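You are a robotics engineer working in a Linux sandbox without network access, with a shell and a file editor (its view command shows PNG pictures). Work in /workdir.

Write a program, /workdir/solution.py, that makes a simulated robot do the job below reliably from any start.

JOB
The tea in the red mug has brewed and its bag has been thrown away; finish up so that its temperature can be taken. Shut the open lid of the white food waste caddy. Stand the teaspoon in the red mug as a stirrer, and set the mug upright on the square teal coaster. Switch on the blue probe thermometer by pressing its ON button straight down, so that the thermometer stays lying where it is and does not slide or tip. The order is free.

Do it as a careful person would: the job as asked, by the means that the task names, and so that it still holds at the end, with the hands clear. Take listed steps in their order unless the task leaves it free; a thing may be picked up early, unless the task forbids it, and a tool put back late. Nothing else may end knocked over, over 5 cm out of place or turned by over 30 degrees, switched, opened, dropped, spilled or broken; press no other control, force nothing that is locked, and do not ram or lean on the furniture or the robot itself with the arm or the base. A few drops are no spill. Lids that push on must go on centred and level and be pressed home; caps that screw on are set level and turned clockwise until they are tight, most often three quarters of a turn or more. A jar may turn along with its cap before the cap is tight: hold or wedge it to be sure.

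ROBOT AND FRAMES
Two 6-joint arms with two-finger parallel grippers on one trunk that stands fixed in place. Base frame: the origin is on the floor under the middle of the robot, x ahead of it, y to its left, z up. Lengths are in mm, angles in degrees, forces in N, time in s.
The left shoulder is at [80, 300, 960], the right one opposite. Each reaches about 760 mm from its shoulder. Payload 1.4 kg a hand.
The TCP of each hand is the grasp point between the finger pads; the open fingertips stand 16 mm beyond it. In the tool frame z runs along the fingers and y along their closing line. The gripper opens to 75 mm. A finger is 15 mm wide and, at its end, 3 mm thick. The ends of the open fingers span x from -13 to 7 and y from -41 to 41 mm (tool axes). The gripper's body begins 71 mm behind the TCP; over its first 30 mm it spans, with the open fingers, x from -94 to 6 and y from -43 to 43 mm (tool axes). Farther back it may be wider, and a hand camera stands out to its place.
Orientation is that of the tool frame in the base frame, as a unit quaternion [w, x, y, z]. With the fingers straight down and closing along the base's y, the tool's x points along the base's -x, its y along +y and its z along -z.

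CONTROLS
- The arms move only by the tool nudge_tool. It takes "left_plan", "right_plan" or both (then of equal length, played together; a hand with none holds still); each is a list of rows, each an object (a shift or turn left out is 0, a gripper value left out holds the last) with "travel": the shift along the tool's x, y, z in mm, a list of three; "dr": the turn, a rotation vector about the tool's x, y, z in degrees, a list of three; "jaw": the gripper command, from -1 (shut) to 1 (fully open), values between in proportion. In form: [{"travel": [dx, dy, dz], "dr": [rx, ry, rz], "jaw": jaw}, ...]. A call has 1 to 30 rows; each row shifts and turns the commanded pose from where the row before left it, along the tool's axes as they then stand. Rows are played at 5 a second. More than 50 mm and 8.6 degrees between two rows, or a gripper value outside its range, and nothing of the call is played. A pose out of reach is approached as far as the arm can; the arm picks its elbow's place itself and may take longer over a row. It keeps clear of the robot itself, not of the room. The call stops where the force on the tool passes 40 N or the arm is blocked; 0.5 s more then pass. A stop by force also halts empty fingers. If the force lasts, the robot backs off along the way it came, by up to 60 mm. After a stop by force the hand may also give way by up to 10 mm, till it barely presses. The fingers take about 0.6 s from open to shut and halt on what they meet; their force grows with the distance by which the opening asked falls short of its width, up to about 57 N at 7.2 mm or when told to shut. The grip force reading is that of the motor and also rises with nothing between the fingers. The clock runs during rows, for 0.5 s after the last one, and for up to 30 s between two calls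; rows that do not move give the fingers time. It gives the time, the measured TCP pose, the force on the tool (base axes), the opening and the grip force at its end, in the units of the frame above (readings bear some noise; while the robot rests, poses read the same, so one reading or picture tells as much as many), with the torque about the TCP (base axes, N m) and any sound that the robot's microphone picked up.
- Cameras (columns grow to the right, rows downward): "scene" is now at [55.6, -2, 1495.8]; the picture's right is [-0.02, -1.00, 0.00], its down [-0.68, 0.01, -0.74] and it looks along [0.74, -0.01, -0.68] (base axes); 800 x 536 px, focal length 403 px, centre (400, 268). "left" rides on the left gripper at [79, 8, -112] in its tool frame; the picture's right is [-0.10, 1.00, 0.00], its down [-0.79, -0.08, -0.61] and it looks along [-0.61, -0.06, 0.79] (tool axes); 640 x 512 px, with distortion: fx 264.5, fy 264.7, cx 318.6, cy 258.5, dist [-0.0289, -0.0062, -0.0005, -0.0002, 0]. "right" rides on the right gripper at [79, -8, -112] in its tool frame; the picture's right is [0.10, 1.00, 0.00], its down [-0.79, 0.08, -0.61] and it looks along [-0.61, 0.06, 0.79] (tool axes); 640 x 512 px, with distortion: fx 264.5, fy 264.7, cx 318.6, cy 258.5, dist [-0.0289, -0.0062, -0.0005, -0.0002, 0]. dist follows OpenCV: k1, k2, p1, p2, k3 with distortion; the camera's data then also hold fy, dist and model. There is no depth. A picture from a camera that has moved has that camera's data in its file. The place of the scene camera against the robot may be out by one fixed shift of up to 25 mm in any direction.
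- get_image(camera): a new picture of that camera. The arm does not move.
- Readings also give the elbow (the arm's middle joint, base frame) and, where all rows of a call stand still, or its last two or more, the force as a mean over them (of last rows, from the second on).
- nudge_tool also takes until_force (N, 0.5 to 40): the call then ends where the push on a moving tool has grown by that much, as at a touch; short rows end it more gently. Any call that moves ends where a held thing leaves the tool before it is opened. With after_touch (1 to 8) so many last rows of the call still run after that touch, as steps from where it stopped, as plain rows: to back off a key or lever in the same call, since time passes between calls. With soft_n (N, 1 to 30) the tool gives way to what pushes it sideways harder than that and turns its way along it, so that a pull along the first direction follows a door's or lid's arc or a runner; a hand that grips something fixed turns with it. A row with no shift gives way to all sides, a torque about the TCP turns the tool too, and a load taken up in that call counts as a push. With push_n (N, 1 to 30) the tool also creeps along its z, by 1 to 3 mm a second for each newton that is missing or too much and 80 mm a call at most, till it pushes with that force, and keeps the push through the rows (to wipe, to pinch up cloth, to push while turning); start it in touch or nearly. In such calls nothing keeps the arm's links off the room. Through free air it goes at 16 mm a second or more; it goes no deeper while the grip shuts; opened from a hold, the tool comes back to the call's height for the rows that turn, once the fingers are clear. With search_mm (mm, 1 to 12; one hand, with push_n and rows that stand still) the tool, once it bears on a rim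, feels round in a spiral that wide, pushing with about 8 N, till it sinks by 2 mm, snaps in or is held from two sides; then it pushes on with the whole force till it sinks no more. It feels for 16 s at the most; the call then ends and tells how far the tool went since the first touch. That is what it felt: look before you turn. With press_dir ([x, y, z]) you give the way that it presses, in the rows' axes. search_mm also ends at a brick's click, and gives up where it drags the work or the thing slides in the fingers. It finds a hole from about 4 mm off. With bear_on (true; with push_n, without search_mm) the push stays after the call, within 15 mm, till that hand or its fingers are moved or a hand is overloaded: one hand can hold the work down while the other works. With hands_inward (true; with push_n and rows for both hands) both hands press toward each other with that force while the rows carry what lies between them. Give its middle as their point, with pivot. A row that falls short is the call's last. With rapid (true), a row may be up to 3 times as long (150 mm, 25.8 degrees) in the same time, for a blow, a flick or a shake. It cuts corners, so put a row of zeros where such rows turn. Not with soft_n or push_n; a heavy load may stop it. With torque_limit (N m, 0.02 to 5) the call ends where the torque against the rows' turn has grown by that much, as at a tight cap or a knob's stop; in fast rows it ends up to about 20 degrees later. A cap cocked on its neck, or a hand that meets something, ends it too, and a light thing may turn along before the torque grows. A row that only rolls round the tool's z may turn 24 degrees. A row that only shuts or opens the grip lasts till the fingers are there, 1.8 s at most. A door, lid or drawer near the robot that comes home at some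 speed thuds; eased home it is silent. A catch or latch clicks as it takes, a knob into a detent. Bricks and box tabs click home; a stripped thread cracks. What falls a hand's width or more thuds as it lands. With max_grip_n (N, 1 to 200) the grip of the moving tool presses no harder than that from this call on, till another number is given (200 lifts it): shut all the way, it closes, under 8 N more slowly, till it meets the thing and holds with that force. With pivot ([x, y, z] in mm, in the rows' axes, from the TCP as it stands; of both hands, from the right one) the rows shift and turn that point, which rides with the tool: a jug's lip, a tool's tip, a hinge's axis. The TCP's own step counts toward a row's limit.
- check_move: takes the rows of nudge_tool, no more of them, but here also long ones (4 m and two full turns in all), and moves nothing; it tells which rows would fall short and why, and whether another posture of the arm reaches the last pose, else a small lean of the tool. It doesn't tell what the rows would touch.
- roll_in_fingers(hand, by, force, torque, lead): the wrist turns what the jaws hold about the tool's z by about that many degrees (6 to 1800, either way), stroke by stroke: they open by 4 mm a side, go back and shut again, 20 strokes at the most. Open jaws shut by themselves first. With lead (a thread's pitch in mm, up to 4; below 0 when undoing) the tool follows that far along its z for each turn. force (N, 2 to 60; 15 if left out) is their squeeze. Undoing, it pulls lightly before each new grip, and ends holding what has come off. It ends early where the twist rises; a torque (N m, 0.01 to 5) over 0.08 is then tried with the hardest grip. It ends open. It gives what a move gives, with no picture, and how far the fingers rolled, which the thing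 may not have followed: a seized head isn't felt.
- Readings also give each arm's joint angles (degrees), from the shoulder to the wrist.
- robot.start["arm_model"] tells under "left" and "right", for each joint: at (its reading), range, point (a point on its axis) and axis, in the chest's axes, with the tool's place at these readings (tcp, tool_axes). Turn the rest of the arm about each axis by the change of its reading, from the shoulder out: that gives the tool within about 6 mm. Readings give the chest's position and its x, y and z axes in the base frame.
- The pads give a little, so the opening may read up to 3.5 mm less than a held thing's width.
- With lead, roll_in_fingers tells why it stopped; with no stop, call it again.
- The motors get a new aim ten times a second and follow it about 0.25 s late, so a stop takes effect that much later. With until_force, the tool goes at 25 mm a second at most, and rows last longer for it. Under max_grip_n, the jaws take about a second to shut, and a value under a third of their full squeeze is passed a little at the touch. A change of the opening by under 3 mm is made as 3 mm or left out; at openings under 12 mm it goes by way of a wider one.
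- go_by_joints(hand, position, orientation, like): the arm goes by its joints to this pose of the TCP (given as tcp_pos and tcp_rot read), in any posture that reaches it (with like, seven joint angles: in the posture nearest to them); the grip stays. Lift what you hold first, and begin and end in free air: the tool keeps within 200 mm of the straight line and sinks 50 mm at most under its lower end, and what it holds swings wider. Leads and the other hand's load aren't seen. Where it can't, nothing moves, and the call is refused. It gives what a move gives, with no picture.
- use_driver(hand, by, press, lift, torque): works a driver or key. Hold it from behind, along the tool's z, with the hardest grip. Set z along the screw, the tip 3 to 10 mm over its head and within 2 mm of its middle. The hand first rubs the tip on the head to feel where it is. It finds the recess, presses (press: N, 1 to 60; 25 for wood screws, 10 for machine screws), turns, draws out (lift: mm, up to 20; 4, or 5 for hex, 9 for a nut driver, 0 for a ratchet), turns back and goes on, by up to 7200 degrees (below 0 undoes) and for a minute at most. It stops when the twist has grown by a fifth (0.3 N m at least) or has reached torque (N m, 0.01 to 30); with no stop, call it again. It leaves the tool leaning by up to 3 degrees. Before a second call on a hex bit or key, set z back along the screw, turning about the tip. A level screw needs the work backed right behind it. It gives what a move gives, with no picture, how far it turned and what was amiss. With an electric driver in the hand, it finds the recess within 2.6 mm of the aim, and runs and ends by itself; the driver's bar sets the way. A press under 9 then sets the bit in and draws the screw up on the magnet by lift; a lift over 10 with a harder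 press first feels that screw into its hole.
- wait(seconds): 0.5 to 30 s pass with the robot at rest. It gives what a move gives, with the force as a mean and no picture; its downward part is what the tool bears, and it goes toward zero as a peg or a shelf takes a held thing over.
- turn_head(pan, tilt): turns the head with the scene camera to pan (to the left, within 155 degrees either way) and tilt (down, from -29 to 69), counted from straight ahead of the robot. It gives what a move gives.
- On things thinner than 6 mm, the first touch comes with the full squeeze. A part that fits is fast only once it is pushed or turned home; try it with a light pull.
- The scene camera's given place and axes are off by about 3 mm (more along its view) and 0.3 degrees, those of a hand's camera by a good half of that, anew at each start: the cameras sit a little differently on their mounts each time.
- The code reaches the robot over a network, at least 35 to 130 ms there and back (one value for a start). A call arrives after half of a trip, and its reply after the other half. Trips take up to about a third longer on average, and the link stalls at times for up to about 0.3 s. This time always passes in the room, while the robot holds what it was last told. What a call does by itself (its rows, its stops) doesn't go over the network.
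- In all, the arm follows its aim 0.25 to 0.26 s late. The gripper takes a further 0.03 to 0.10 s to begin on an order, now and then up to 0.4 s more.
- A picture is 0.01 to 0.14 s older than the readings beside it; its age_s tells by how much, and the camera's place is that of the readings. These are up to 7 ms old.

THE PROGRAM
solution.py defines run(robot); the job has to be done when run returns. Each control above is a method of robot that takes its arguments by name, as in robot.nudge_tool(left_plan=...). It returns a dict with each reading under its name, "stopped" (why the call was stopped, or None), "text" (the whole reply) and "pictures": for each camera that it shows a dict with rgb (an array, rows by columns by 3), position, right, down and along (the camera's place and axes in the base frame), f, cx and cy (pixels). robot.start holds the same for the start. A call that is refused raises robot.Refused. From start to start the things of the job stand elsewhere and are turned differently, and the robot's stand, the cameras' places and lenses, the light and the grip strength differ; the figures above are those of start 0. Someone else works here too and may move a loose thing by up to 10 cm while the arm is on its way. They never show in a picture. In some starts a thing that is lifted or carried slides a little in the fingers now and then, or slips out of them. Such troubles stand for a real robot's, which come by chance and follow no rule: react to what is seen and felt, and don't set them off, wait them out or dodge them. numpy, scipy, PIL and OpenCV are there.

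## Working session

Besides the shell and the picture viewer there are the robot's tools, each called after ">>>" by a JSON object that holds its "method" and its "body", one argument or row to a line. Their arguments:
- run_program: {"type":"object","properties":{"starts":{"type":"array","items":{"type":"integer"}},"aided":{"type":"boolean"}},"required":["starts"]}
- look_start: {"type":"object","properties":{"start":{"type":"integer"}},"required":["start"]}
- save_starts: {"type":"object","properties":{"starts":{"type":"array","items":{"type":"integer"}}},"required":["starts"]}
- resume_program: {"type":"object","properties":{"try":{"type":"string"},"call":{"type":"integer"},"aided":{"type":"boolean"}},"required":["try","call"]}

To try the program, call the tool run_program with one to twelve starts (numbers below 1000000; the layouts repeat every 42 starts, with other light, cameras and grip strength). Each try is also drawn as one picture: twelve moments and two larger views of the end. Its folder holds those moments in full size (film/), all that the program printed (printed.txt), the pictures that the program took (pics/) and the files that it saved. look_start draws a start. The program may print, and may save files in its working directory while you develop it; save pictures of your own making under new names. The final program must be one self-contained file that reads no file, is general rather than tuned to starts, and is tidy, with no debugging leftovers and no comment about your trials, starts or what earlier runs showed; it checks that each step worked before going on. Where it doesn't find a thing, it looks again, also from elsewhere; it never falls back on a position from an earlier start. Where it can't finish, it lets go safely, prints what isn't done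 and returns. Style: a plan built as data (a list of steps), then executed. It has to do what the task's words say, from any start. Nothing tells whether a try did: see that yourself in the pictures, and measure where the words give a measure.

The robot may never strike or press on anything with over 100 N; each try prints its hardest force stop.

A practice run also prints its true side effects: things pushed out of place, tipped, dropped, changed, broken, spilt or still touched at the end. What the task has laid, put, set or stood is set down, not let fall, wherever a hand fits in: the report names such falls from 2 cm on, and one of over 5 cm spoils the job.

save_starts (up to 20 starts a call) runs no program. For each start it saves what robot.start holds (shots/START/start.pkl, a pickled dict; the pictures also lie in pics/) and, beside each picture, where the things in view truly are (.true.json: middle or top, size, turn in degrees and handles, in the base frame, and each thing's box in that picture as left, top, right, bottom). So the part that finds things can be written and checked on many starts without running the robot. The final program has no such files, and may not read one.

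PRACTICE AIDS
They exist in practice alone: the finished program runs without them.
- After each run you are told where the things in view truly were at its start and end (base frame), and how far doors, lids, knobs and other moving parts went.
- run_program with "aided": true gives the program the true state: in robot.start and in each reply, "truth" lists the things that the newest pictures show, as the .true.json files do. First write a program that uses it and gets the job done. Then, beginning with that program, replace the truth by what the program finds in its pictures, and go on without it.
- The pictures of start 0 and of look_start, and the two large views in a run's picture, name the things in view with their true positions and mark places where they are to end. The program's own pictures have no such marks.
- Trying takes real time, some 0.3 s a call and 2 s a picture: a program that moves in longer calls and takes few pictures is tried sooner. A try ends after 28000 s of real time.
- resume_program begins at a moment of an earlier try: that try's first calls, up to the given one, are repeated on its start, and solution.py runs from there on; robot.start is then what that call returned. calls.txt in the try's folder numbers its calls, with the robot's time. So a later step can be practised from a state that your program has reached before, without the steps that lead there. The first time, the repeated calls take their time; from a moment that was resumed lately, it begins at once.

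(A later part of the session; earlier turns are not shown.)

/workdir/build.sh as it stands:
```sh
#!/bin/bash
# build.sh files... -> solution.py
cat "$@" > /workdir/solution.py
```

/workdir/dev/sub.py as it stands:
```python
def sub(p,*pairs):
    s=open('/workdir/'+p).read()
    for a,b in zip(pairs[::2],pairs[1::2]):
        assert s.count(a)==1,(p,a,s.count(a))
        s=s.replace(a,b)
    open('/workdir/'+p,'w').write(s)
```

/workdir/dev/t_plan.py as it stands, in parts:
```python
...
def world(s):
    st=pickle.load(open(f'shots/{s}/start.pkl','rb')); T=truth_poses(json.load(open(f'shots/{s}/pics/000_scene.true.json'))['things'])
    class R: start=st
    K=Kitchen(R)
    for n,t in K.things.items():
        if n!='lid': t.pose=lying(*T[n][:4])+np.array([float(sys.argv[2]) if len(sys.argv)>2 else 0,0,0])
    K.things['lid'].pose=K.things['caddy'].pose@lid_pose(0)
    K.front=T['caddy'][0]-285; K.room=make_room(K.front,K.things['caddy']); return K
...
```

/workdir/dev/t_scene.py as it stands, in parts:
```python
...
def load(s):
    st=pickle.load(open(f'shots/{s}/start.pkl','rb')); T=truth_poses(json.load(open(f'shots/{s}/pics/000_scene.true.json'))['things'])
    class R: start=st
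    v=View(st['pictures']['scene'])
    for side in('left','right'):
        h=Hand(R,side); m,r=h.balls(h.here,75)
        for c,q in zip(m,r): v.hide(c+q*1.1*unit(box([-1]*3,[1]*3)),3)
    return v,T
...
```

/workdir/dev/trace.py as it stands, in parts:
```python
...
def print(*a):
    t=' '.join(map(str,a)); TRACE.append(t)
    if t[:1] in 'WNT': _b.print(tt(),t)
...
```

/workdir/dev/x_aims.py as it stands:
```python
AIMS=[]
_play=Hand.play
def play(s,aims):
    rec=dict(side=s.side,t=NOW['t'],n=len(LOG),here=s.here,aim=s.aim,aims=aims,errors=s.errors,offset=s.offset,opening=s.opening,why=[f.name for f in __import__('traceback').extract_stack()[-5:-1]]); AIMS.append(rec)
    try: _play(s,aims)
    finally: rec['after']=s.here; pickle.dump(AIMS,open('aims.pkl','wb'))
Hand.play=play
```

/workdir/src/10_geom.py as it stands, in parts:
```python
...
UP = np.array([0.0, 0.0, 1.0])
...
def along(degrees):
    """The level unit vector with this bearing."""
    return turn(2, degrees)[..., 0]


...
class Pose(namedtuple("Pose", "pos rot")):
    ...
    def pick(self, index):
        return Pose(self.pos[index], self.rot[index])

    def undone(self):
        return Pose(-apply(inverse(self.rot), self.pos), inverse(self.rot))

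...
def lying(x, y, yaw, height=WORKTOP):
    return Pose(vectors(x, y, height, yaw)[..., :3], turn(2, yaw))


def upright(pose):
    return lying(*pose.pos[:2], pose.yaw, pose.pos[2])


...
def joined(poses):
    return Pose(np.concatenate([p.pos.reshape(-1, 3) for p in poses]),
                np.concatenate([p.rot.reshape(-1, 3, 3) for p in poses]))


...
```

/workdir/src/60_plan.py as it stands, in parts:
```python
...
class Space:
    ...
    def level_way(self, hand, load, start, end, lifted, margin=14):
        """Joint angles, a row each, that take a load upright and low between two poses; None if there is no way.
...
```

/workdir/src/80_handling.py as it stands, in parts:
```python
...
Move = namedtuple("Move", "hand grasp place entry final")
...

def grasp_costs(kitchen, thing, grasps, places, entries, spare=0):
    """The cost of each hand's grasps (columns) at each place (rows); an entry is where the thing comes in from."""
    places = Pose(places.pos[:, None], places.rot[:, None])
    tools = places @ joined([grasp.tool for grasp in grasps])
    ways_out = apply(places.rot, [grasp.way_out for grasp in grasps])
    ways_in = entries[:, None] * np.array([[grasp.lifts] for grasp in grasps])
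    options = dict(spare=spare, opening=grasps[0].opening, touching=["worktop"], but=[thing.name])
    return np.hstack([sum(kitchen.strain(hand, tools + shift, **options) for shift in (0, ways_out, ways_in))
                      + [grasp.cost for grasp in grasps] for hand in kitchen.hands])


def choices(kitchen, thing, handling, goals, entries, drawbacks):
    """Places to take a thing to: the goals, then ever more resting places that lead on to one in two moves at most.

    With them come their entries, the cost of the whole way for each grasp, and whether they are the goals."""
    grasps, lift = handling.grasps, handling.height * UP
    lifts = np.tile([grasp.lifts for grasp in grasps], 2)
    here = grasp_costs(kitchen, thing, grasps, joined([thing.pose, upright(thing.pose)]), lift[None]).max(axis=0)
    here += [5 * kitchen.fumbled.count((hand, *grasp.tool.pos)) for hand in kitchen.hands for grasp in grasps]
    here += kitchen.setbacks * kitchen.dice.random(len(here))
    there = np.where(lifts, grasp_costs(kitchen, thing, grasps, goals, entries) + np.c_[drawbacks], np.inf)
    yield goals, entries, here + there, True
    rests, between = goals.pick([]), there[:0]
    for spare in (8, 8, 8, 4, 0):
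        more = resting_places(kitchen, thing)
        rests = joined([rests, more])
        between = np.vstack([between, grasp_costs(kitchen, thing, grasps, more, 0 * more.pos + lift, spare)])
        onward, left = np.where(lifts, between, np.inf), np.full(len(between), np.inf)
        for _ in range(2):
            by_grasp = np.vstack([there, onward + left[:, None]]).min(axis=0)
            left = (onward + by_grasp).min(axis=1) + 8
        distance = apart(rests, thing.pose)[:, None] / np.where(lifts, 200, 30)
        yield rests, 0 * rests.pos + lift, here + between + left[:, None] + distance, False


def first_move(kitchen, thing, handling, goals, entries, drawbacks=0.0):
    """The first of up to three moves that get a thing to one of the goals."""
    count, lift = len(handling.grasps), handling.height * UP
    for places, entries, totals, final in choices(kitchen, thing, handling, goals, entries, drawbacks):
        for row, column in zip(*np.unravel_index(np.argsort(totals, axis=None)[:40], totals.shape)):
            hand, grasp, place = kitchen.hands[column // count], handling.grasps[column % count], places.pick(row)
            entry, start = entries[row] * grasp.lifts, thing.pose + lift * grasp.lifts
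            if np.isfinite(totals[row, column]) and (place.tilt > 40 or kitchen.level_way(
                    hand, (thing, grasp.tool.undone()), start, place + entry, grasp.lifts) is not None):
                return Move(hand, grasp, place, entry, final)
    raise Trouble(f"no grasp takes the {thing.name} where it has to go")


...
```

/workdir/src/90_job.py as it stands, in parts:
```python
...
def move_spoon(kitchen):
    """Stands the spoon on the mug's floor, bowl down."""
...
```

View /tmp/s.png

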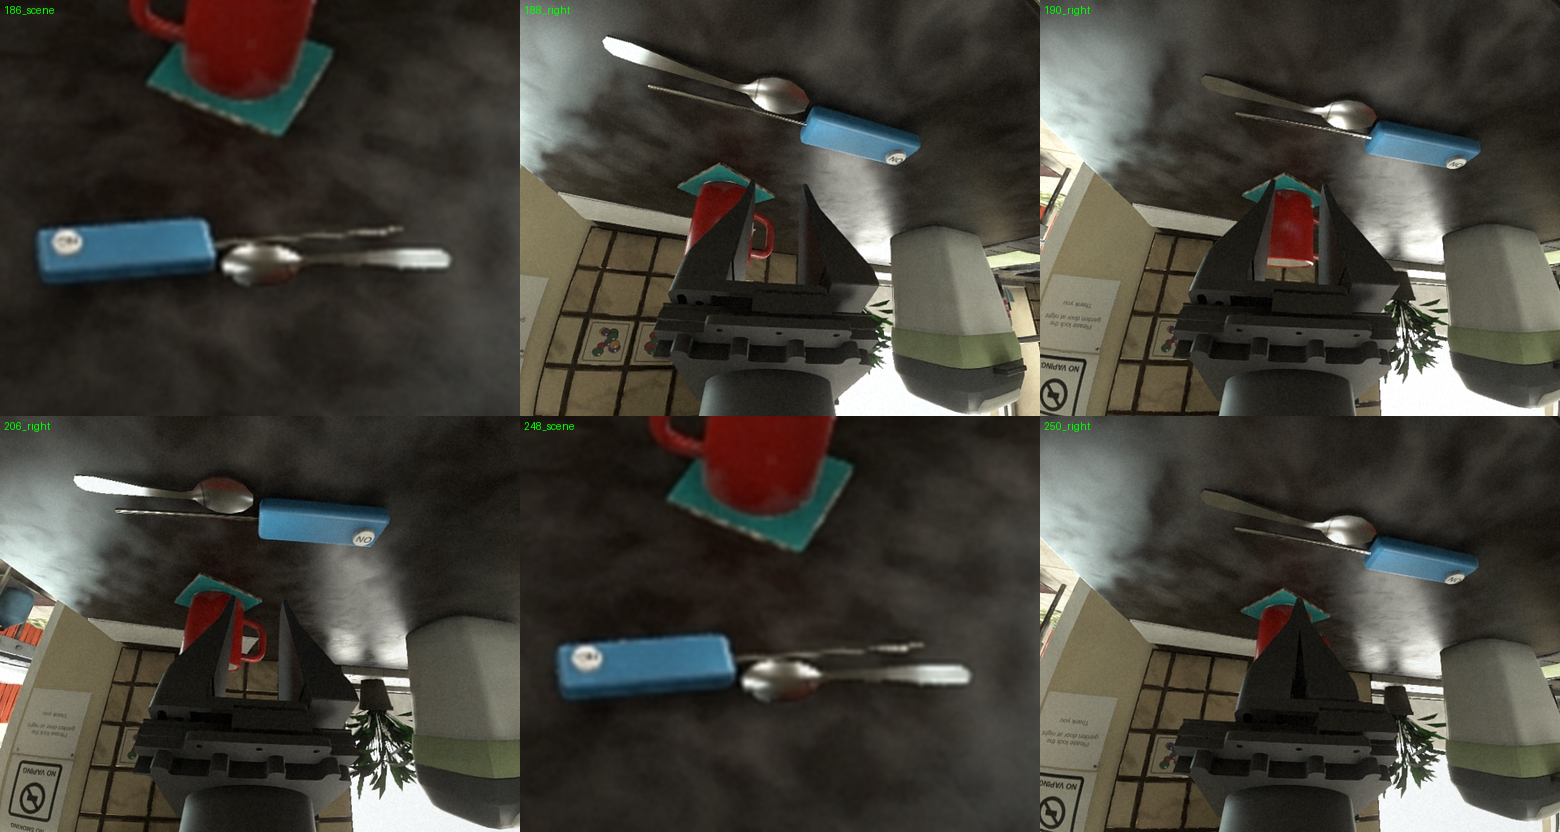

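```bash
cd /workdir && python3 - <<'E'
exec(open('dev/sub.py').read())
sub('src/80_handling.py','''def grasp_costs(kitchen, thing, grasps, places, entries, spare=0):
    """The cost of each hand's grasps (columns) at each place (rows); an entry is where the thing comes in from."""
''','''def grasp_costs(kitchen, thing, grasps, places, entries, spare=0, squeeze=0):
    """The cost of each hand's grasps (columns) at each place (rows); an entry is where the thing comes in from.

    With a squeeze, the fingers open that much less and make do with less room beside them."""
''','''opening=grasps[0].opening, touching''','''opening=grasps[0].opening - 3.4 * squeeze, touching''',
'''def choices(kitchen, thing, handling, goals, entries, drawbacks):
''','''def choices(kitchen, thing, handling, goals, entries, drawbacks, squeeze):
''','''    here = grasp_costs(kitchen, thing, grasps, joined([thing.pose, upright(thing.pose)]), lift[None]).max(axis=0)
''','''    starts = joined([thing.pose, upright(thing.pose)])
    here = grasp_costs(kitchen, thing, grasps, starts, lift[None], squeeze=squeeze).max(axis=0)
    if not np.isfinite(here).any():
        return
''','''    """The first of up to three moves that get a thing to one of the goals."""
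    count, lift = len(handling.grasps), handling.height * UP
    for places, entries, totals, final in choices(kitchen, thing, handling, goals, entries, drawbacks):
        for row, column in zip(*np.unravel_index(np.argsort(totals, axis=None)[:40], totals.shape)):
            hand, grasp, place = kitchen.hands[column // count], handling.grasps[column % count], places.pick(row)
            entry, start = entries[row] * grasp.lifts, thing.pose + lift * grasp.lifts
            if np.isfinite(totals[row, column]) and (place.tilt > 40 or kitchen.level_way(
                    hand, (thing, grasp.tool.undone()), start, place + entry, grasp.lifts) is not None):
                return Move(hand, grasp, place, entry, final)
''','''    """The first of up to three moves that get a thing to one of the goals; a narrow grasp is the last resort."""
    count, lift = len(handling.grasps), handling.height * UP
    for squeeze in (0, 5, 10):
        for places, ways_in, totals, final in choices(kitchen, thing, handling, goals, entries, drawbacks, squeeze):
            for row, column in zip(*np.unravel_index(np.argsort(totals, axis=None)[:40], totals.shape)):
                hand, grasp, place = kitchen.hands[column // count], handling.grasps[column % count], places.pick(row)
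                entry, start = ways_in[row] * grasp.lifts, thing.pose + lift * grasp.lifts
                if np.isfinite(totals[row, column]) and (place.tilt > 40 or kitchen.level_way(
                        hand, (thing, grasp.tool.undone()), start, place + entry, grasp.lifts) is not None):
                    return Move(hand, grasp._replace(opening=grasp.opening - squeeze), place, entry, final)
''')
E
awk 'length>120' src/*.py | wc -l
cat > dev/t_hem.py <<'E'
import sys; sys.argv=sys.argv[:1]
exec(open('/workdir/dev/t_plan.py').read())
rng=np.random.default_rng(1)
for dx,dy,dyaw in [(0,0,0),(2,0,0),(-2,0,0),(3,3,0),(-8,0,0),(0,20,0),(0,0,10),(0,0,-10)]:
    K=world(7); K.log=f'{dx},{dy},{dyaw}'; t=time.time()
    K.things['mug'].pose=lying(699,-170,79,906); K.things['thermometer'].pose=lying(*(np.array([543,-139,0])-57.5*along(-85))[:2],-85)
    K.things['spoon'].pose=lying(532+dx,-205+dy,95+dyaw); K.final=False
    try:
        for i in range(3):
            move_spoon(K)
            if K.final: break
    except Trouble as e: K.log+=' FAIL'
    print(K.log,'%.0fs'%(time.time()-t),flush=True)
E
timeout 550 python3 dev/t_hem.py; n=$(ls runs/048_start12607/pics/*.png | grep -v 000_ | grep -n 186_scene | cut -d: -f1); grep get_image runs/048_start12607/calls.txt | sed -n "${n}p"
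```

```text
0
0,0,0 R(5,p16 cant52 e58/70)>468,-127,91 R(-48,p0 e62/69)>p90 1s
2,0,0 R(5,p16 cant52 e57/70)>468,-127,91 R(-48,p0 e62/69)>p90 1s
-2,0,0 R(6,p37 cant52 e90/108)>468,-127,91 R(-48,p0 e62/69)>p90 1s
3,3,0 R(2,p29 cant62 e76/90)>468,-127,91 R(-48,p0 e62/69)>p90 1s
-8,0,0 R(6,p37 cant32 e92/108)>468,-127,91 R(-48,p0 e62/69)>p90 1s
0,20,0 R(5,p16 cant52 e55/70)>468,-127,91 R(-48,p0 e62/69)>p90 1s
0,0,10 R(5,p16 cant52 e58/70)>468,-127,91 R(-48,p0 e62/69)>p90 1s
0,0,-10 R(-49,p28 cant20 e48/74)>p78 0s
157 375.9 s get_image
```

>>> {"method": "save_starts", "body": {
  "starts": [12607]
}}

```text
shots/12607: start.pkl, pics/000_scene.true.json, pics/000_right.true.json, pics/000_left.true.json
```

```bash
cd /workdir && cat > dev/mk_resume.py <<'E'
import pickle,sys,re,numpy as np
s=pickle.load(open(f'/workdir/shots/{sys.argv[1]}/start.pkl','rb'))
s={k:v for k,v in s.items() if k not in('truth','text')}
s['pictures']={c:{k:(np.zeros((8,8,3),np.uint8).tolist() if k=='rgb' else np.asarray(v).tolist()) for k,v in p.items()} for c,p in s['pictures'].items()}
L=open('/workdir/dev/x_resume.py').read().split('\n')
open('/workdir/dev/x_resume.py','w').write('\n'.join('    saved='+repr(s) if l.startswith('    saved=') else l for l in L))
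E
python3 dev/mk_resume.py 12607 && ./build.sh src/*.py dev/common.py dev/trace.py dev/x_aims.py dev/x_resume.py && python3 -c "exec(open('solution.py').read())"
```

```text
(no output)
```

>>> {"method": "resume_program", "body": {
  "try": "048_start12607",
  "call": 157,
  "aided": true
}}

```text
start 12607: the program ran to its end; ended at 647 s after 133 calls; force stops 0; side effects: none; picture: runs/050_start12607/film.png
truly, at the start (base frame, mm): caddy lid middle [758.0, 250.0, 1155.0], turned to 75.0 degrees (shut 0.0, open 75.0); probe thermometer button middle [538.0, -48.0, 918.0], slid to -0.0 (shut 0.0, open 3.0); teaspoon middle [453.0, 20.0, 905.0], turned 120.0 degrees; mug middle [710.0, 94.0, 946.0], turned -176.0 degrees; coaster middle [699.0, -172.0, 903.0], turned 59.0 degrees; probe thermometer middle [541.0, -139.0, 908.0], turned -88.0 degrees; cleaning cloth middle [571.0, 565.0, 906.0], its own corners [[543.0, 692.0, 904.0], [508.0, 456.0, 904.0], [511.0, 455.0, 906.0], [545.0, 689.0, 906.0]], 56% lying open; food waste caddy middle [710.0, 250.0, 1008.0], turned -90.0 degrees
truly, at the end (base frame, mm): caddy lid middle [709.0, 250.0, 1145.0], turned to -0.0 degrees (shut 0.0, open 75.0); probe thermometer button middle [534.0, -48.0, 918.0], slid to -0.0 (shut 0.0, open 3.0); teaspoon middle [723.0, -162.0, 976.0], turned -169.0 degrees; mug middle [703.0, -151.0, 952.0], turned 79.0 degrees; coaster middle [699.0, -172.0, 903.0], turned 59.0 degrees; probe thermometer middle [543.0, -139.0, 908.0], turned -84.0 degrees; cleaning cloth middle [571.0, 565.0, 906.0], its own corners [[543.0, 692.0, 904.0], [508.0, 456.0, 904.0], [511.0, 455.0, 906.0], [545.0, 689.0, 906.0]], 56% lying open
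truly, parts that move: caddy lid turns from 0 (shut) to 75 (open) degrees: 75 at the start, -0 to 75 on the way, -0 at the end; probe thermometer button slides from 0 (shut) to 3 (open) mm: -0 at the start, -0 to 3 on the way, -0 at the end; end cupboard door turns from 0 (shut) to 105 (open) degrees: 0 at the start, 0 to 0 on the way, 0 at the end
 647 The job is done.
```

```bash
cd /workdir && cp old/sol_048_clean.py solution.py; d=$(ls -d runs/*_start12607 | tail -1); echo $d; grep -v "   at \|heard" $d/trace.txt | grep "spoon\|While\|hold\|thermo\|MOVE" | cut -c1-170 | head -40
```

```text
runs/050_start12607
 474   #17 inspect spoon r sup 0.96 dz -1 moved 4 err [3, -3, 0] yaw 0 tilt 0/0
 496   #21 inspect spoon r sup 0.95 dz 1 moved 1 err [2, -4, 0] yaw 0 tilt 0/0
 496 MOVE spoon right at [ 8.  3. 15.] p16 open 17 lifts True -> [476. -88. 900.] yaw 96 p16 final False e57/71
 506   #22 track spoon r sup 0.96 dz -0 moved 2 err [1, -5, 0] yaw -0 tilt 0/0
 520   #23 hold w 7.8 sup 0.00 shift [0. 0. 0.] turn [0. 0. 0.] z 927 err [2, -6, 1] yaw -0 tilt 0/1
 524   #24 hold w 7.8 sup 0.00 shift [0. 0. 0.] turn [0. 0. 0.] z 925 err [3, -5, 2] yaw -0 tilt 0/1
 547   #27 inspect spoon r sup 0.95 dz -1 moved 5 err [3, -2, 0] yaw -0 tilt 0/0
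 547 MOVE spoon right at [-44.  -0.  16.] p10 open 30 lifts True -> [ 712. -173.  979.] yaw -107 p80 final True e52/66
 555   #28 track spoon r sup 0.88 dz 0 moved 2 err [2, -4, 0] yaw -1 tilt 0/0
 568   #29 hold w 11.5 sup 0.90 shift [ 4. -0. -0.] turn [ 0. -1. -1.] z 928 err [1, -3, 1] yaw -0 tilt 0/1
 574   #30 hold w 11.5 sup 0.80 shift [-0.  0. -1.] turn [-0.  1.  0.] z 1105 err [7, -5, 68] yaw 24 tilt 91/90
 617   #37 inspect thermometer r sup 0.95 dz -0 moved 3 err [4, -3, 0] yaw -0 tilt 0/0
 617 EASIEST ['thermometer', 'worktop'] right p20
 623   #38 track thermometer r sup 0.98 dz -1 moved 1 err [4, -4, 0] yaw -0 tilt 0/0
{'name': 'probe thermometer button', 'centre': [534.0, -48.0, 918.0], 'handles': [[534.0, -48.0, 921.0]], 'moves': 'slides', 'axis': [0.0, 0.0, -1.0], 'now': -0.0, 'shut_
```

```bash
cd /workdir && ./build.sh src/*.py && rm -rf old/src_051 && cp -r src old/src_051 && cp solution.py old/sol_051_clean.py && sed -n 1,40p solution.py && python3 - <<'E'
import ast,re,collections
s=open('/workdir/solution.py').read(); t=ast.parse(s)
names=collections.Counter(re.findall(r'[A-Za-z_]\w*',s))
defs=[n.name for n in ast.walk(t) if isinstance(n,(ast.FunctionDef,ast.ClassDef))]+[n.id for n in ast.walk(t) if isinstance(n,ast.Name) and isinstance(n.ctx,ast.Store)]+[a.asname or a.name for n in ast.walk(t) if isinstance(n,(ast.Import,ast.ImportFrom)) for a in n.names]
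print('used once:',sorted({d for d in defs if names[d]==1}))
print('lines',s.count('\n'),'long',sum(len(l)>120 for l in s.split('\n')))
E
grep -n "print(\|open(\|pickle\|truth\|imwrite\|TODO\|trial\|debug" solution.py; grep -n -i "start [0-9]\|earlier run\|layout" solution.py; ls runs | grep -c "start168[0-9][0-9]"
```

```text
"""Shuts the caddy, sets the mug on its coaster, stands the teaspoon in the mug, and switches on the thermometer.

The plan is the list of steps at the end of the file. Each step has a check that looks whether its goal holds, and an
action that is taken until it does. Things are found by fitting their outlines to the pictures, first from the head and
then from near by. Lengths are in mm, angles in degrees and forces in N.
"""
import copy
from collections import namedtuple

import cv2
import numpy as np
from scipy.optimize import least_squares
from scipy.spatial import ConvexHull
from scipy.spatial.transform import Rotation

UP = np.array([0.0, 0.0, 1.0])
WORKTOP = 900.0


class Trouble(Exception):
    """A step did not go as planned."""


# ---------------------------------------------------------------- geometry

def turn(axis, degrees):
    """Rotation matrices about the x (0), y (1) or z (2) axis."""
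    a = np.radians(np.asarray(degrees, float))
    i, j = (axis + 1) % 3, (axis + 2) % 3
    m = np.zeros(a.shape + (3, 3))
    m[..., axis, axis] = 1
    m[..., i, i] = m[..., j, j] = np.cos(a)
    m[..., j, i] = np.sin(a)
    m[..., i, j] = -np.sin(a)
    return m


def from_vector(degrees):
    return Rotation.from_rotvec(np.radians(degrees)).as_matrix()

used once: ['__add__', '__matmul__']
lines 1814 long 0
1776:            print(f"While withdrawing: {trouble}")
1789:            print(f"While trying to {step.goal}: {trouble}")
1814:    print("Not done: " + "; ".join(step.goal for step in undone) if undone else "The job is done.")
0
```

>>> {"method": "run_program", "body": {
  "starts": [16800,16807,16808,16810,16812,16815,16817,16820,16823,16826,16831,16837]
}}

```text
start 16800: the program ran to its end; ended at 385 s after 197 calls; force stops 0; side effects: none; picture: runs/051_start16800/film.png
truly, at the start (base frame, mm): caddy lid middle [708.0, 200.0, 1155.0], turned to 75.0 degrees (shut 0.0, open 75.0); teaspoon middle [402.0, 82.0, 905.0], turned 111.0 degrees; mug middle [643.0, -1.0, 946.0], turned -178.0 degrees; coaster middle [537.0, -219.0, 903.0], turned 155.0 degrees; probe thermometer middle [427.0, -207.0, 908.0], turned 81.0 degrees; cleaning cloth middle [521.0, 515.0, 906.0], its own corners [[493.0, 642.0, 904.0], [458.0, 406.0, 904.0], [461.0, 405.0, 906.0], [495.0, 639.0, 906.0]], 56% lying open; food waste caddy middle [660.0, 200.0, 1008.0], turned -90.0 degrees; dishwasher door middle [430.0, 450.0, 520.0], turned to -0.0 degrees (shut 0.0, open 88.0); end cupboard door middle [409.0, -137.0, 511.0], turned to 0.0 degrees (shut 0.0, open 105.0)
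truly, at the end (base frame, mm): caddy lid middle [659.0, 200.0, 1145.0], turned to -0.0 degrees (shut 0.0, open 75.0); probe thermometer button middle [412.0, -297.0, 918.0], slid to -0.0 (shut 0.0, open 3.0); teaspoon middle [562.0, -206.0, 975.0], turned -151.0 degrees; mug middle [526.0, -231.0, 952.0], turned -138.0 degrees; coaster middle [538.0, -219.0, 903.0], turned 155.0 degrees; probe thermometer middle [427.0, -207.0, 908.0], turned 81.0 degrees; cleaning cloth middle [521.0, 515.0, 906.0], its own corners [[493.0, 642.0, 904.0], [458.0, 406.0, 904.0], [461.0, 405.0, 906.0], [495.0, 639.0, 906.0]], 56% lying open
truly, parts that move: caddy lid turns from 0 (shut) to 75 (open) degrees: 75 at the start, -0 to 75 on the way, -0 at the end; dishwasher door turns from 0 (shut) to 88 (open) degrees: -0 at the start, -0 to -0 on the way, -0 at the end; end cupboard door turns from 0 (shut) to 105 (open) degrees: 0 at the start, 0 to 0 on the way, 0 at the end; probe thermometer button slides from 0 (shut) to 3 (open) mm: -0 at the start, -0 to 3 on the way, -0 at the end
The job is done.

start 16807: the program ran to its end; ended at 476 s after 207 calls; force stops 0; side effects: none; picture: runs/051_start16807/film.png
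truly, at the start (base frame, mm): caddy lid middle [758.0, 250.0, 1155.0], turned to 75.0 degrees (shut 0.0, open 75.0); probe thermometer button middle [538.0, -48.0, 918.0], slid to -0.0 (shut 0.0, open 3.0); teaspoon middle [453.0, 20.0, 905.0], turned 120.0 degrees; mug middle [710.0, 94.0, 946.0], turned -176.0 degrees; coaster middle [699.0, -172.0, 903.0], turned 59.0 degrees; probe thermometer middle [541.0, -139.0, 908.0], turned -88.0 degrees; cleaning cloth middle [571.0, 565.0, 906.0], its own corners [[543.0, 692.0, 904.0], [508.0, 456.0, 904.0], [511.0, 455.0, 906.0], [545.0, 689.0, 906.0]], 56% lying open; food waste caddy middle [710.0, 250.0, 1008.0], turned -90.0 degrees
truly, at the end (base frame, mm): caddy lid middle [710.0, 250.0, 1145.0], turned to -0.0 degrees (shut 0.0, open 75.0); probe thermometer button middle [538.0, -48.0, 918.0], slid to -0.0 (shut 0.0, open 3.0); teaspoon middle [722.0, -156.0, 977.0], turned -149.0 degrees; mug middle [688.0, -153.0, 952.0], turned 124.0 degrees; coaster middle [699.0, -172.0, 903.0], turned 59.0 degrees; probe thermometer middle [541.0, -139.0, 908.0], turned -88.0 degrees; cleaning cloth middle [571.0, 565.0, 906.0], its own corners [[543.0, 692.0, 904.0], [508.0, 456.0, 904.0], [511.0, 455.0, 906.0], [545.0, 689.0, 906.0]], 56% lying open
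truly, parts that move: caddy lid turns from 0 (shut) to 75 (open) degrees: 75 at the start, -0 to 75 on the way, -0 at the end; probe thermometer button slides from 0 (shut) to 3 (open) mm: -0 at the start, -0 to 3 on the way, -0 at the end; end cupboard door turns from 0 (shut) to 105 (open) degrees: 0 at the start, 0 to 0 on the way, 0 at the end
While trying to set the mug on the coaster: the mug is not where it was
While trying to set the mug on the coaster: the mug is not where it was
The job is done.

start 16808: the program ran to its end; ended at 287 s after 134 calls; force stops 0; side effects: none; picture: runs/051_start16808/film.png
truly, at the start (base frame, mm): caddy lid middle [708.0, 100.0, 1155.0], turned to 75.0 degrees (shut 0.0, open 75.0); teaspoon middle [451.0, 28.0, 905.0], turned 99.0 degrees; mug middle [539.0, -226.0, 946.0], turned -34.0 degrees; coaster middle [687.0, -209.0, 903.0], turned 7.0 degrees; probe thermometer middle [402.0, -378.0, 908.0], turned -97.0 degrees; cleaning cloth middle [521.0, 415.0, 906.0], its own corners [[493.0, 542.0, 904.0], [458.0, 306.0, 904.0], [461.0, 305.0, 906.0], [495.0, 539.0, 906.0]], 56% lying open; end cupboard door middle [409.0, -237.0, 511.0], turned to 0.0 degrees (shut 0.0, open 105.0); dishwasher door middle [430.0, 350.0, 520.0], turned to -0.0 degrees (shut 0.0, open 88.0); food waste caddy middle [660.0, 100.0, 1008.0], turned -90.0 degrees
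truly, at the end (base frame, mm): caddy lid middle [659.0, 100.0, 1145.0], turned to -0.0 degrees (shut 0.0, open 75.0); probe thermometer button middle [413.0, -288.0, 918.0], slid to -0.0 (shut 0.0, open 3.0); teaspoon middle [666.0, -212.0, 971.0], turned 24.0 degrees; mug middle [700.0, -214.0, 952.0], turned -30.0 degrees; coaster middle [687.0, -209.0, 903.0], turned 7.0 degrees; probe thermometer middle [402.0, -378.0, 908.0], turned -97.0 degrees; cleaning cloth middle [521.0, 415.0, 906.0], its own corners [[493.0, 542.0, 904.0], [458.0, 306.0, 904.0], [461.0, 305.0, 906.0], [495.0, 539.0, 906.0]], 56% lying open
truly, parts that move: caddy lid turns from 0 (shut) to 75 (open) degrees: 75 at the start, -0 to 75 on the way, -0 at the end; end cupboard door turns from 0 (shut) to 105 (open) degrees: 0 at the start, 0 to 0 on the way, 0 at the end; dishwasher door turns from 0 (shut) to 88 (open) degrees: -0 at the start, -0 to -0 on the way, -0 at the end; probe thermometer button slides from 0 (shut) to 3 (open) mm: -0 at the start, -0 to 3 on the way, -0 at the end
The job is done.

start 16810: the program ran to its end; ended at 354 s after 164 calls; force stops 0; side effects: none; picture: runs/051_start16810/film.png
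truly, at the start (base frame, mm): caddy lid middle [708.0, 200.0, 1155.0], turned to 75.0 degrees (shut 0.0, open 75.0); probe thermometer button middle [383.0, -223.0, 918.0], slid to -0.0 (shut 0.0, open 3.0); teaspoon middle [553.0, 51.0, 905.0], turned 16.0 degrees; mug middle [571.0, -114.0, 946.0], turned 3.0 degrees; coaster middle [667.0, -311.0, 903.0], turned 49.0 degrees; probe thermometer middle [436.0, -297.0, 908.0], turned -55.0 degrees; cleaning cloth middle [521.0, 515.0, 906.0], its own corners [[493.0, 642.0, 904.0], [458.0, 406.0, 904.0], [461.0, 405.0, 906.0], [495.0, 639.0, 906.0]], 56% lying open; food waste caddy middle [660.0, 200.0, 1008.0], turned -90.0 degrees; dishwasher door middle [430.0, 450.0, 520.0], turned to -0.0 degrees (shut 0.0, open 88.0); end cupboard door middle [409.0, -137.0, 511.0], turned to 0.0 degrees (shut 0.0, open 105.0)
truly, at the end (base frame, mm): caddy lid middle [659.0, 200.0, 1145.0], turned to -0.0 degrees (shut 0.0, open 75.0); probe thermometer button middle [383.0, -223.0, 918.0], slid to -0.0 (shut 0.0, open 3.0); teaspoon middle [692.0, -308.0, 975.0], turned 179.0 degrees; mug middle [682.0, -322.0, 952.0], turned -45.0 degrees; coaster middle [668.0, -311.0, 903.0], turned 49.0 degrees; probe thermometer middle [436.0, -297.0, 908.0], turned -55.0 degrees; cleaning cloth middle [521.0, 515.0, 906.0], its own corners [[493.0, 642.0, 904.0], [458.0, 406.0, 904.0], [461.0, 405.0, 906.0], [495.0, 639.0, 906.0]], 56% lying open
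truly, parts that move: caddy lid turns from 0 (shut) to 75 (open) degrees: 75 at the start, -0 to 75 on the way, -0 at the end; probe thermometer button slides from 0 (shut) to 3 (open) mm: -0 at the start, -0 to 3 on the way, -0 at the end; dishwasher door turns from 0 (shut) to 88 (open) degrees: -0 at the start, -0 to -0 on the way, -0 at the end; end cupboard door turns from 0 (shut) to 105 (open) degrees: 0 at the start, 0 to 0 on the way, 0 at the end
The job is done.

start 16812: the program ran to its end; ended at 352 s after 161 calls; force stops 0; side effects: none; picture: runs/051_start16812/film.png
truly, at the start (base frame, mm): caddy lid middle [708.0, 150.0, 1155.0], turned to 75.0 degrees (shut 0.0, open 75.0); probe thermometer button middle [452.0, -260.0, 918.0], slid to -0.0 (shut 0.0, open 3.0); teaspoon middle [488.0, -56.0, 905.0], turned 63.0 degrees; mug middle [690.0, -90.0, 946.0], turned 47.0 degrees; coaster middle [687.0, -337.0, 903.0], turned -23.0 degrees; probe thermometer middle [464.0, -350.0, 908.0], turned -82.0 degrees; cleaning cloth middle [521.0, 465.0, 906.0], its own corners [[493.0, 592.0, 904.0], [458.0, 356.0, 904.0], [461.0, 355.0, 906.0], [495.0, 589.0, 906.0]], 56% lying open; food waste caddy middle [660.0, 150.0, 1008.0], turned -90.0 degrees; dishwasher door middle [430.0, 400.0, 520.0], turned to -0.0 degrees (shut 0.0, open 88.0); end cupboard door middle [409.0, -187.0, 511.0], turned to 0.0 degrees (shut 0.0, open 105.0)
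truly, at the end (base frame, mm): caddy lid middle [659.0, 150.0, 1145.0], turned to -0.0 degrees (shut 0.0, open 75.0); probe thermometer button middle [452.0, -260.0, 918.0], slid to -0.0 (shut 0.0, open 3.0); teaspoon middle [711.0, -331.0, 974.0], turned 178.0 degrees; mug middle [706.0, -328.0, 952.0], turned 16.0 degrees; coaster middle [687.0, -337.0, 903.0], turned -23.0 degrees; probe thermometer middle [464.0, -350.0, 908.0], turned -82.0 degrees; cleaning cloth middle [521.0, 465.0, 906.0], its own corners [[493.0, 592.0, 904.0], [458.0, 356.0, 904.0], [461.0, 355.0, 906.0], [495.0, 589.0, 906.0]], 56% lying open
truly, parts that move: caddy lid turns from 0 (shut) to 75 (open) degrees: 75 at the start, -0 to 75 on the way, -0 at the end; probe thermometer button slides from 0 (shut) to 3 (open) mm: -0 at the start, -0 to 3 on the way, -0 at the end; dishwasher door turns from 0 (shut) to 88 (open) degrees: -0 at the start, -0 to -0 on the way, -0 at the end; end cupboard door turns from 0 (shut) to 105 (open) degrees: 0 at the start, 0 to 0 on the way, 0 at the end
While trying to stand the teaspoon in the mug: the spoon is not where it was
The job is done.

start 16815: the program ran to its end; ended at 391 s after 169 calls; force stops 0; side effects: none; picture: runs/051_start16815/film.png
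truly, at the start (base frame, mm): caddy lid middle [708.0, 200.0, 1155.0], turned to 75.0 degrees (shut 0.0, open 75.0); probe thermometer button middle [439.0, -106.0, 918.0], slid to -0.0 (shut 0.0, open 3.0); teaspoon middle [473.0, 30.0, 905.0], turned 92.0 degrees; mug middle [608.0, 47.0, 946.0], turned -173.0 degrees; coaster middle [576.0, -181.0, 903.0], turned 135.0 degrees; probe thermometer middle [419.0, -195.0, 908.0], turned -102.0 degrees; cleaning cloth middle [521.0, 515.0, 906.0], its own corners [[493.0, 642.0, 904.0], [458.0, 406.0, 904.0], [461.0, 405.0, 906.0], [495.0, 639.0, 906.0]], 56% lying open; food waste caddy middle [660.0, 200.0, 1008.0], turned -90.0 degrees; dishwasher door middle [430.0, 450.0, 520.0], turned to -0.0 degrees (shut 0.0, open 88.0); end cupboard door middle [409.0, -137.0, 511.0], turned to 0.0 degrees (shut 0.0, open 105.0)
truly, at the end (base frame, mm): caddy lid middle [659.0, 200.0, 1145.0], turned to -0.0 degrees (shut 0.0, open 75.0); probe thermometer button middle [439.0, -106.0, 918.0], slid to -0.0 (shut 0.0, open 3.0); teaspoon middle [595.0, -165.0, 975.0], turned -144.0 degrees; mug middle [563.0, -166.0, 952.0], turned 131.0 degrees; coaster middle [576.0, -181.0, 903.0], turned 135.0 degrees; probe thermometer middle [419.0, -195.0, 908.0], turned -102.0 degrees; cleaning cloth middle [521.0, 515.0, 906.0], its own corners [[493.0, 642.0, 904.0], [458.0, 406.0, 904.0], [461.0, 405.0, 906.0], [495.0, 639.0, 906.0]], 56% lying open
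truly, parts that move: caddy lid turns from 0 (shut) to 75 (open) degrees: 75 at the start, -0 to 75 on the way, -0 at the end; probe thermometer button slides from 0 (shut) to 3 (open) mm: -0 at the start, -0 to 3 on the way, -0 at the end; dishwasher door turns from 0 (shut) to 88 (open) degrees: -0 at the start, -0 to -0 on the way, -0 at the end; end cupboard door turns from 0 (shut) to 105 (open) degrees: 0 at the start, 0 to 0 on the way, 0 at the end
While trying to set the mug on the coaster: the left arm was stopped (stopped in row 9 (left hand): the held thing left the tool; the commanded pose is now the measured one)
The job is done.

start 16817: the program ran to its end; ended at 479 s after 223 calls; force stops 0; side effects: none; picture: runs/051_start16817/film.png
truly, at the start (base frame, mm): caddy lid middle [708.0, 300.0, 1155.0], turned to 75.0 degrees (shut 0.0, open 75.0); probe thermometer button middle [568.0, -115.0, 918.0], slid to -0.0 (shut 0.0, open 3.0); teaspoon middle [391.0, 89.0, 905.0], turned -90.0 degrees; mug middle [523.0, 117.0, 946.0], turned 117.0 degrees; coaster middle [696.0, -163.0, 903.0], turned -83.0 degrees; probe thermometer middle [477.0, -119.0, 908.0], turned -178.0 degrees; food waste caddy middle [660.0, 300.0, 1008.0], turned -90.0 degrees; cleaning cloth middle [521.0, 615.0, 906.0], its own corners [[493.0, 742.0, 904.0], [458.0, 506.0, 904.0], [461.0, 505.0, 906.0], [495.0, 739.0, 906.0]], 56% lying open
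truly, at the end (base frame, mm): caddy lid middle [659.0, 300.0, 1145.0], turned to -0.0 degrees (shut 0.0, open 75.0); probe thermometer button middle [569.0, -115.0, 918.0], slid to -0.0 (shut 0.0, open 3.0); teaspoon middle [725.0, -154.0, 977.0], turned -170.0 degrees; mug middle [710.0, -146.0, 952.0], turned 53.0 degrees; coaster middle [696.0, -163.0, 903.0], turned -83.0 degrees; probe thermometer middle [478.0, -118.0, 908.0], turned -178.0 degrees; cleaning cloth middle [521.0, 615.0, 906.0], its own corners [[493.0, 742.0, 904.0], [458.0, 506.0, 904.0], [461.0, 505.0, 906.0], [495.0, 739.0, 906.0]], 56% lying open; food waste caddy middle [660.0, 300.0, 1008.0], turned -90.0 degrees
truly, parts that move: caddy lid turns from 0 (shut) to 75 (open) degrees: 75 at the start, -0 to 75 on the way, -0 at the end; probe thermometer button slides from 0 (shut) to 3 (open) mm: -0 at the start, -0 to 3 on the way, -0 at the end; end cupboard door turns from 0 (shut) to 105 (open) degrees: 0 at the start, 0 to 0 on the way, 0 at the end
The job is done.

start 16820: the program ran to its end; ended at 379 s after 167 calls; force stops 0; side effects: none; picture: runs/051_start16820/film.png
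truly, at the start (base frame, mm): caddy lid middle [708.0, 250.0, 1155.0], turned to 75.0 degrees (shut 0.0, open 75.0); probe thermometer button middle [540.0, -201.0, 918.0], slid to -0.0 (shut 0.0, open 3.0); teaspoon middle [403.0, 17.0, 905.0], turned 117.0 degrees; mug middle [559.0, 33.0, 946.0], turned -28.0 degrees; coaster middle [674.0, -124.0, 903.0], turned -42.0 degrees; probe thermometer middle [451.0, -179.0, 908.0], turned 166.0 degrees; cleaning cloth middle [521.0, 565.0, 906.0], its own corners [[493.0, 692.0, 904.0], [458.0, 456.0, 904.0], [461.0, 455.0, 906.0], [495.0, 689.0, 906.0]], 56% lying open; food waste caddy middle [660.0, 250.0, 1008.0], turned -90.0 degrees; dishwasher door middle [430.0, 500.0, 520.0], turned to -0.0 degrees (shut 0.0, open 88.0); end cupboard door middle [409.0, -87.0, 511.0], turned to 0.0 degrees (shut 0.0, open 105.0)
truly, at the end (base frame, mm): caddy lid middle [662.0, 250.0, 1145.0], turned to -0.0 degrees (shut 0.0, open 75.0); probe thermometer button middle [540.0, -201.0, 918.0], slid to -0.0 (shut 0.0, open 3.0); teaspoon middle [701.0, -115.0, 975.0], turned -170.0 degrees; mug middle [681.0, -138.0, 952.0], turned -78.0 degrees; coaster middle [674.0, -124.0, 903.0], turned -42.0 degrees; probe thermometer middle [451.0, -179.0, 908.0], turned 166.0 degrees; cleaning cloth middle [521.0, 565.0, 906.0], its own corners [[493.0, 692.0, 904.0], [458.0, 456.0, 904.0], [461.0, 455.0, 906.0], [495.0, 689.0, 906.0]], 56% lying open
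truly, parts that move: caddy lid turns from 0 (shut) to 75 (open) degrees: 75 at the start, -0 to 75 on the way, -0 at the end; probe thermometer button slides from 0 (shut) to 3 (open) mm: -0 at the start, -0 to 3 on the way, -0 at the end; dishwasher door turns from 0 (shut) to 88 (open) degrees: -0 at the start, -0 to -0 on the way, -0 at the end; end cupboard door turns from 0 (shut) to 105 (open) degrees: 0 at the start, 0 to 0 on the way, 0 at the end
The job is done.

start 16823: the program ran to its end; ended at 378 s after 175 calls; force stops 0; side effects: none; picture: runs/051_start16823/film.png
truly, at the start (base frame, mm): caddy lid middle [708.0, 250.0, 1155.0], turned to 75.0 degrees (shut 0.0, open 75.0); probe thermometer button middle [412.0, -237.0, 918.0], slid to -0.0 (shut 0.0, open 3.0); teaspoon middle [452.0, -11.0, 905.0], turned 150.0 degrees; mug middle [595.0, 15.0, 946.0], turned 93.0 degrees; coaster middle [663.0, -300.0, 903.0], turned -157.0 degrees; probe thermometer middle [476.0, -173.0, 908.0], turned 45.0 degrees; cleaning cloth middle [521.0, 565.0, 906.0], its own corners [[493.0, 692.0, 904.0], [458.0, 456.0, 904.0], [461.0, 455.0, 906.0], [495.0, 689.0, 906.0]], 56% lying open; food waste caddy middle [660.0, 250.0, 1008.0], turned -90.0 degrees; dishwasher door middle [430.0, 500.0, 520.0], turned to -0.0 degrees (shut 0.0, open 88.0); end cupboard door middle [409.0, -87.0, 511.0], turned to 0.0 degrees (shut 0.0, open 105.0)
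truly, at the end (base frame, mm): caddy lid middle [660.0, 250.0, 1145.0], turned to -0.0 degrees (shut 0.0, open 75.0); probe thermometer button middle [412.0, -237.0, 918.0], slid to -0.0 (shut 0.0, open 3.0); teaspoon middle [648.0, -297.0, 972.0], turned 1.0 degrees; mug middle [683.0, -288.0, 952.0], turned 38.0 degrees; coaster middle [663.0, -300.0, 903.0], turned -157.0 degrees; probe thermometer middle [476.0, -173.0, 908.0], turned 45.0 degrees; cleaning cloth middle [521.0, 565.0, 906.0], its own corners [[493.0, 692.0, 904.0], [458.0, 456.0, 904.0], [461.0, 455.0, 906.0], [495.0, 689.0, 906.0]], 56% lying open
truly, parts that move: caddy lid turns from 0 (shut) to 75 (open) degrees: 75 at the start, -0 to 75 on the way, -0 at the end; probe thermometer button slides from 0 (shut) to 3 (open) mm: -0 at the start, -0 to 3 on the way, -0 at the end; dishwasher door turns from 0 (shut) to 88 (open) degrees: -0 at the start, -0 to -0 on the way, -0 at the end; end cupboard door turns from 0 (shut) to 105 (open) degrees: 0 at the start, 0 to 0 on the way, 0 at the end
The job is done.

start 16826: the program ran to its end; ended at 295 s after 134 calls; force stops 0; side effects: none; picture: runs/051_start16826/film.png
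truly, at the start (base frame, mm): caddy lid middle [708.0, 150.0, 1155.0], turned to 75.0 degrees (shut 0.0, open 75.0); probe thermometer button middle [536.0, -246.0, 918.0], slid to -0.0 (shut 0.0, open 3.0); teaspoon middle [431.0, 3.0, 905.0], turned 89.0 degrees; mug middle [559.0, -85.0, 946.0], turned 66.0 degrees; coaster middle [716.0, -281.0, 903.0], turned -63.0 degrees; probe thermometer middle [510.0, -334.0, 908.0], turned -107.0 degrees; cleaning cloth middle [521.0, 465.0, 906.0], its own corners [[493.0, 592.0, 904.0], [458.0, 356.0, 904.0], [461.0, 355.0, 906.0], [495.0, 589.0, 906.0]], 56% lying open; dishwasher door middle [430.0, 400.0, 520.0], turned to -0.0 degrees (shut 0.0, open 88.0); end cupboard door middle [409.0, -187.0, 511.0], turned to 0.0 degrees (shut 0.0, open 105.0); food waste caddy middle [660.0, 150.0, 1008.0], turned -90.0 degrees
truly, at the end (base frame, mm): caddy lid middle [659.0, 149.0, 1145.0], turned to -0.0 degrees (shut 0.0, open 75.0); probe thermometer button middle [536.0, -246.0, 918.0], slid to -0.0 (shut 0.0, open 3.0); teaspoon middle [706.0, -281.0, 968.0], turned 8.0 degrees; mug middle [735.0, -272.0, 952.0], turned 20.0 degrees; coaster middle [715.0, -281.0, 903.0], turned -63.0 degrees; probe thermometer middle [510.0, -334.0, 908.0], turned -107.0 degrees; cleaning cloth middle [521.0, 465.0, 906.0], its own corners [[493.0, 592.0, 904.0], [458.0, 356.0, 904.0], [461.0, 355.0, 906.0], [495.0, 589.0, 906.0]], 56% lying open
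truly, parts that move: caddy lid turns from 0 (shut) to 75 (open) degrees: 75 at the start, -0 to 75 on the way, -0 at the end; probe thermometer button slides from 0 (shut) to 3 (open) mm: -0 at the start, -0 to 3 on the way, -0 at the end; dishwasher door turns from 0 (shut) to 88 (open) degrees: -0 at the start, -0 to -0 on the way, -0 at the end; end cupboard door turns from 0 (shut) to 105 (open) degrees: 0 at the start, 0 to 0 on the way, 0 at the end
The job is done.

start 16831: the program ran to its end; ended at 487 s after 221 calls; force stops 0; side effects: none; picture: runs/051_start16831/film.png
truly, at the start (base frame, mm): caddy lid middle [708.0, 200.0, 1155.0], turned to 75.0 degrees (shut 0.0, open 75.0); probe thermometer button middle [467.0, -283.0, 918.0], slid to -0.0 (shut 0.0, open 3.0); teaspoon middle [509.0, 60.0, 905.0], turned -52.0 degrees; mug middle [662.0, 27.0, 946.0], turned -12.0 degrees; coaster middle [696.0, -293.0, 903.0], turned -112.0 degrees; probe thermometer middle [495.0, -196.0, 908.0], turned 72.0 degrees; cleaning cloth middle [521.0, 515.0, 906.0], its own corners [[493.0, 642.0, 904.0], [458.0, 406.0, 904.0], [461.0, 405.0, 906.0], [495.0, 639.0, 906.0]], 56% lying open; food waste caddy middle [660.0, 200.0, 1008.0], turned -90.0 degrees; dishwasher door middle [430.0, 450.0, 520.0], turned to -0.0 degrees (shut 0.0, open 88.0); end cupboard door middle [409.0, -137.0, 511.0], turned to 0.0 degrees (shut 0.0, open 105.0)
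truly, at the end (base frame, mm): caddy lid middle [659.0, 200.0, 1145.0], turned to -0.0 degrees (shut 0.0, open 75.0); probe thermometer button middle [467.0, -283.0, 918.0], slid to -0.0 (shut 0.0, open 3.0); teaspoon middle [718.0, -300.0, 972.0], turned -180.0 degrees; mug middle [683.0, -289.0, 952.0], turned 161.0 degrees; coaster middle [696.0, -293.0, 903.0], turned -112.0 degrees; probe thermometer middle [495.0, -196.0, 908.0], turned 72.0 degrees; cleaning cloth middle [521.0, 515.0, 906.0], its own corners [[493.0, 642.0, 904.0], [458.0, 406.0, 904.0], [461.0, 405.0, 906.0], [495.0, 639.0, 906.0]], 56% lying open
truly, parts that move: caddy lid turns from 0 (shut) to 75 (open) degrees: 75 at the start, -0 to 75 on the way, -0 at the end; probe thermometer button slides from 0 (shut) to 3 (open) mm: -0 at the start, -0 to 3 on the way, -0 at the end; dishwasher door turns from 0 (shut) to 88 (open) degrees: -0 at the start, -0 to -0 on the way, -0 at the end; end cupboard door turns from 0 (shut) to 105 (open) degrees: 0 at the start, 0 to 0 on the way, 0 at the end
While trying to stand the teaspoon in the mug: the spoon is not where it was
While trying to stand the teaspoon in the mug: the right arm was stopped (stopped in row 6 (right hand): the held thing left the tool; the commanded pose is now the measured one)
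The job is done.

start 16837: the program ran to its end; ended at 333 s after 158 calls; force stops 0; side effects: none; picture: runs/051_start16837/film.png
truly, at the start (base frame, mm): caddy lid middle [708.0, 200.0, 1155.0], turned to 75.0 degrees (shut 0.0, open 75.0); probe thermometer button middle [381.0, -103.0, 918.0], slid to -0.0 (shut 0.0, open 3.0); teaspoon middle [501.0, 122.0, 905.0], turned 15.0 degrees; mug middle [539.0, -33.0, 946.0], turned -27.0 degrees; coaster middle [547.0, -269.0, 903.0], turned 96.0 degrees; probe thermometer middle [407.0, -191.0, 908.0], turned -73.0 degrees; cleaning cloth middle [521.0, 515.0, 906.0], its own corners [[493.0, 642.0, 904.0], [458.0, 406.0, 904.0], [461.0, 405.0, 906.0], [495.0, 639.0, 906.0]], 56% lying open; food waste caddy middle [660.0, 200.0, 1008.0], turned -90.0 degrees; dishwasher door middle [430.0, 450.0, 520.0], turned to -0.0 degrees (shut 0.0, open 88.0); end cupboard door middle [409.0, -137.0, 511.0], turned to 0.0 degrees (shut 0.0, open 105.0)
truly, at the end (base frame, mm): caddy lid middle [659.0, 200.0, 1145.0], turned to -0.0 degrees (shut 0.0, open 75.0); probe thermometer button middle [381.0, -103.0, 918.0], slid to -0.0 (shut 0.0, open 3.0); teaspoon middle [561.0, -262.0, 970.0], turned -159.0 degrees; mug middle [549.0, -286.0, 952.0], turned -83.0 degrees; coaster middle [547.0, -269.0, 903.0], turned 96.0 degrees; probe thermometer middle [407.0, -191.0, 908.0], turned -73.0 degrees; cleaning cloth middle [521.0, 515.0, 906.0], its own corners [[493.0, 642.0, 904.0], [458.0, 406.0, 904.0], [461.0, 405.0, 906.0], [495.0, 639.0, 906.0]], 56% lying open
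truly, parts that move: caddy lid turns from 0 (shut) to 75 (open) degrees: 75 at the start, -0 to 75 on the way, -0 at the end; probe thermometer button slides from 0 (shut) to 3 (open) mm: -0 at the start, -0 to 3 on the way, -0 at the end; dishwasher door turns from 0 (shut) to 88 (open) degrees: -0 at the start, -0 to -0 on the way, -0 at the end; end cupboard door turns from 0 (shut) to 105 (open) degrees: 0 at the start, 0 to 0 on the way, 0 at the end
The job is done.
```

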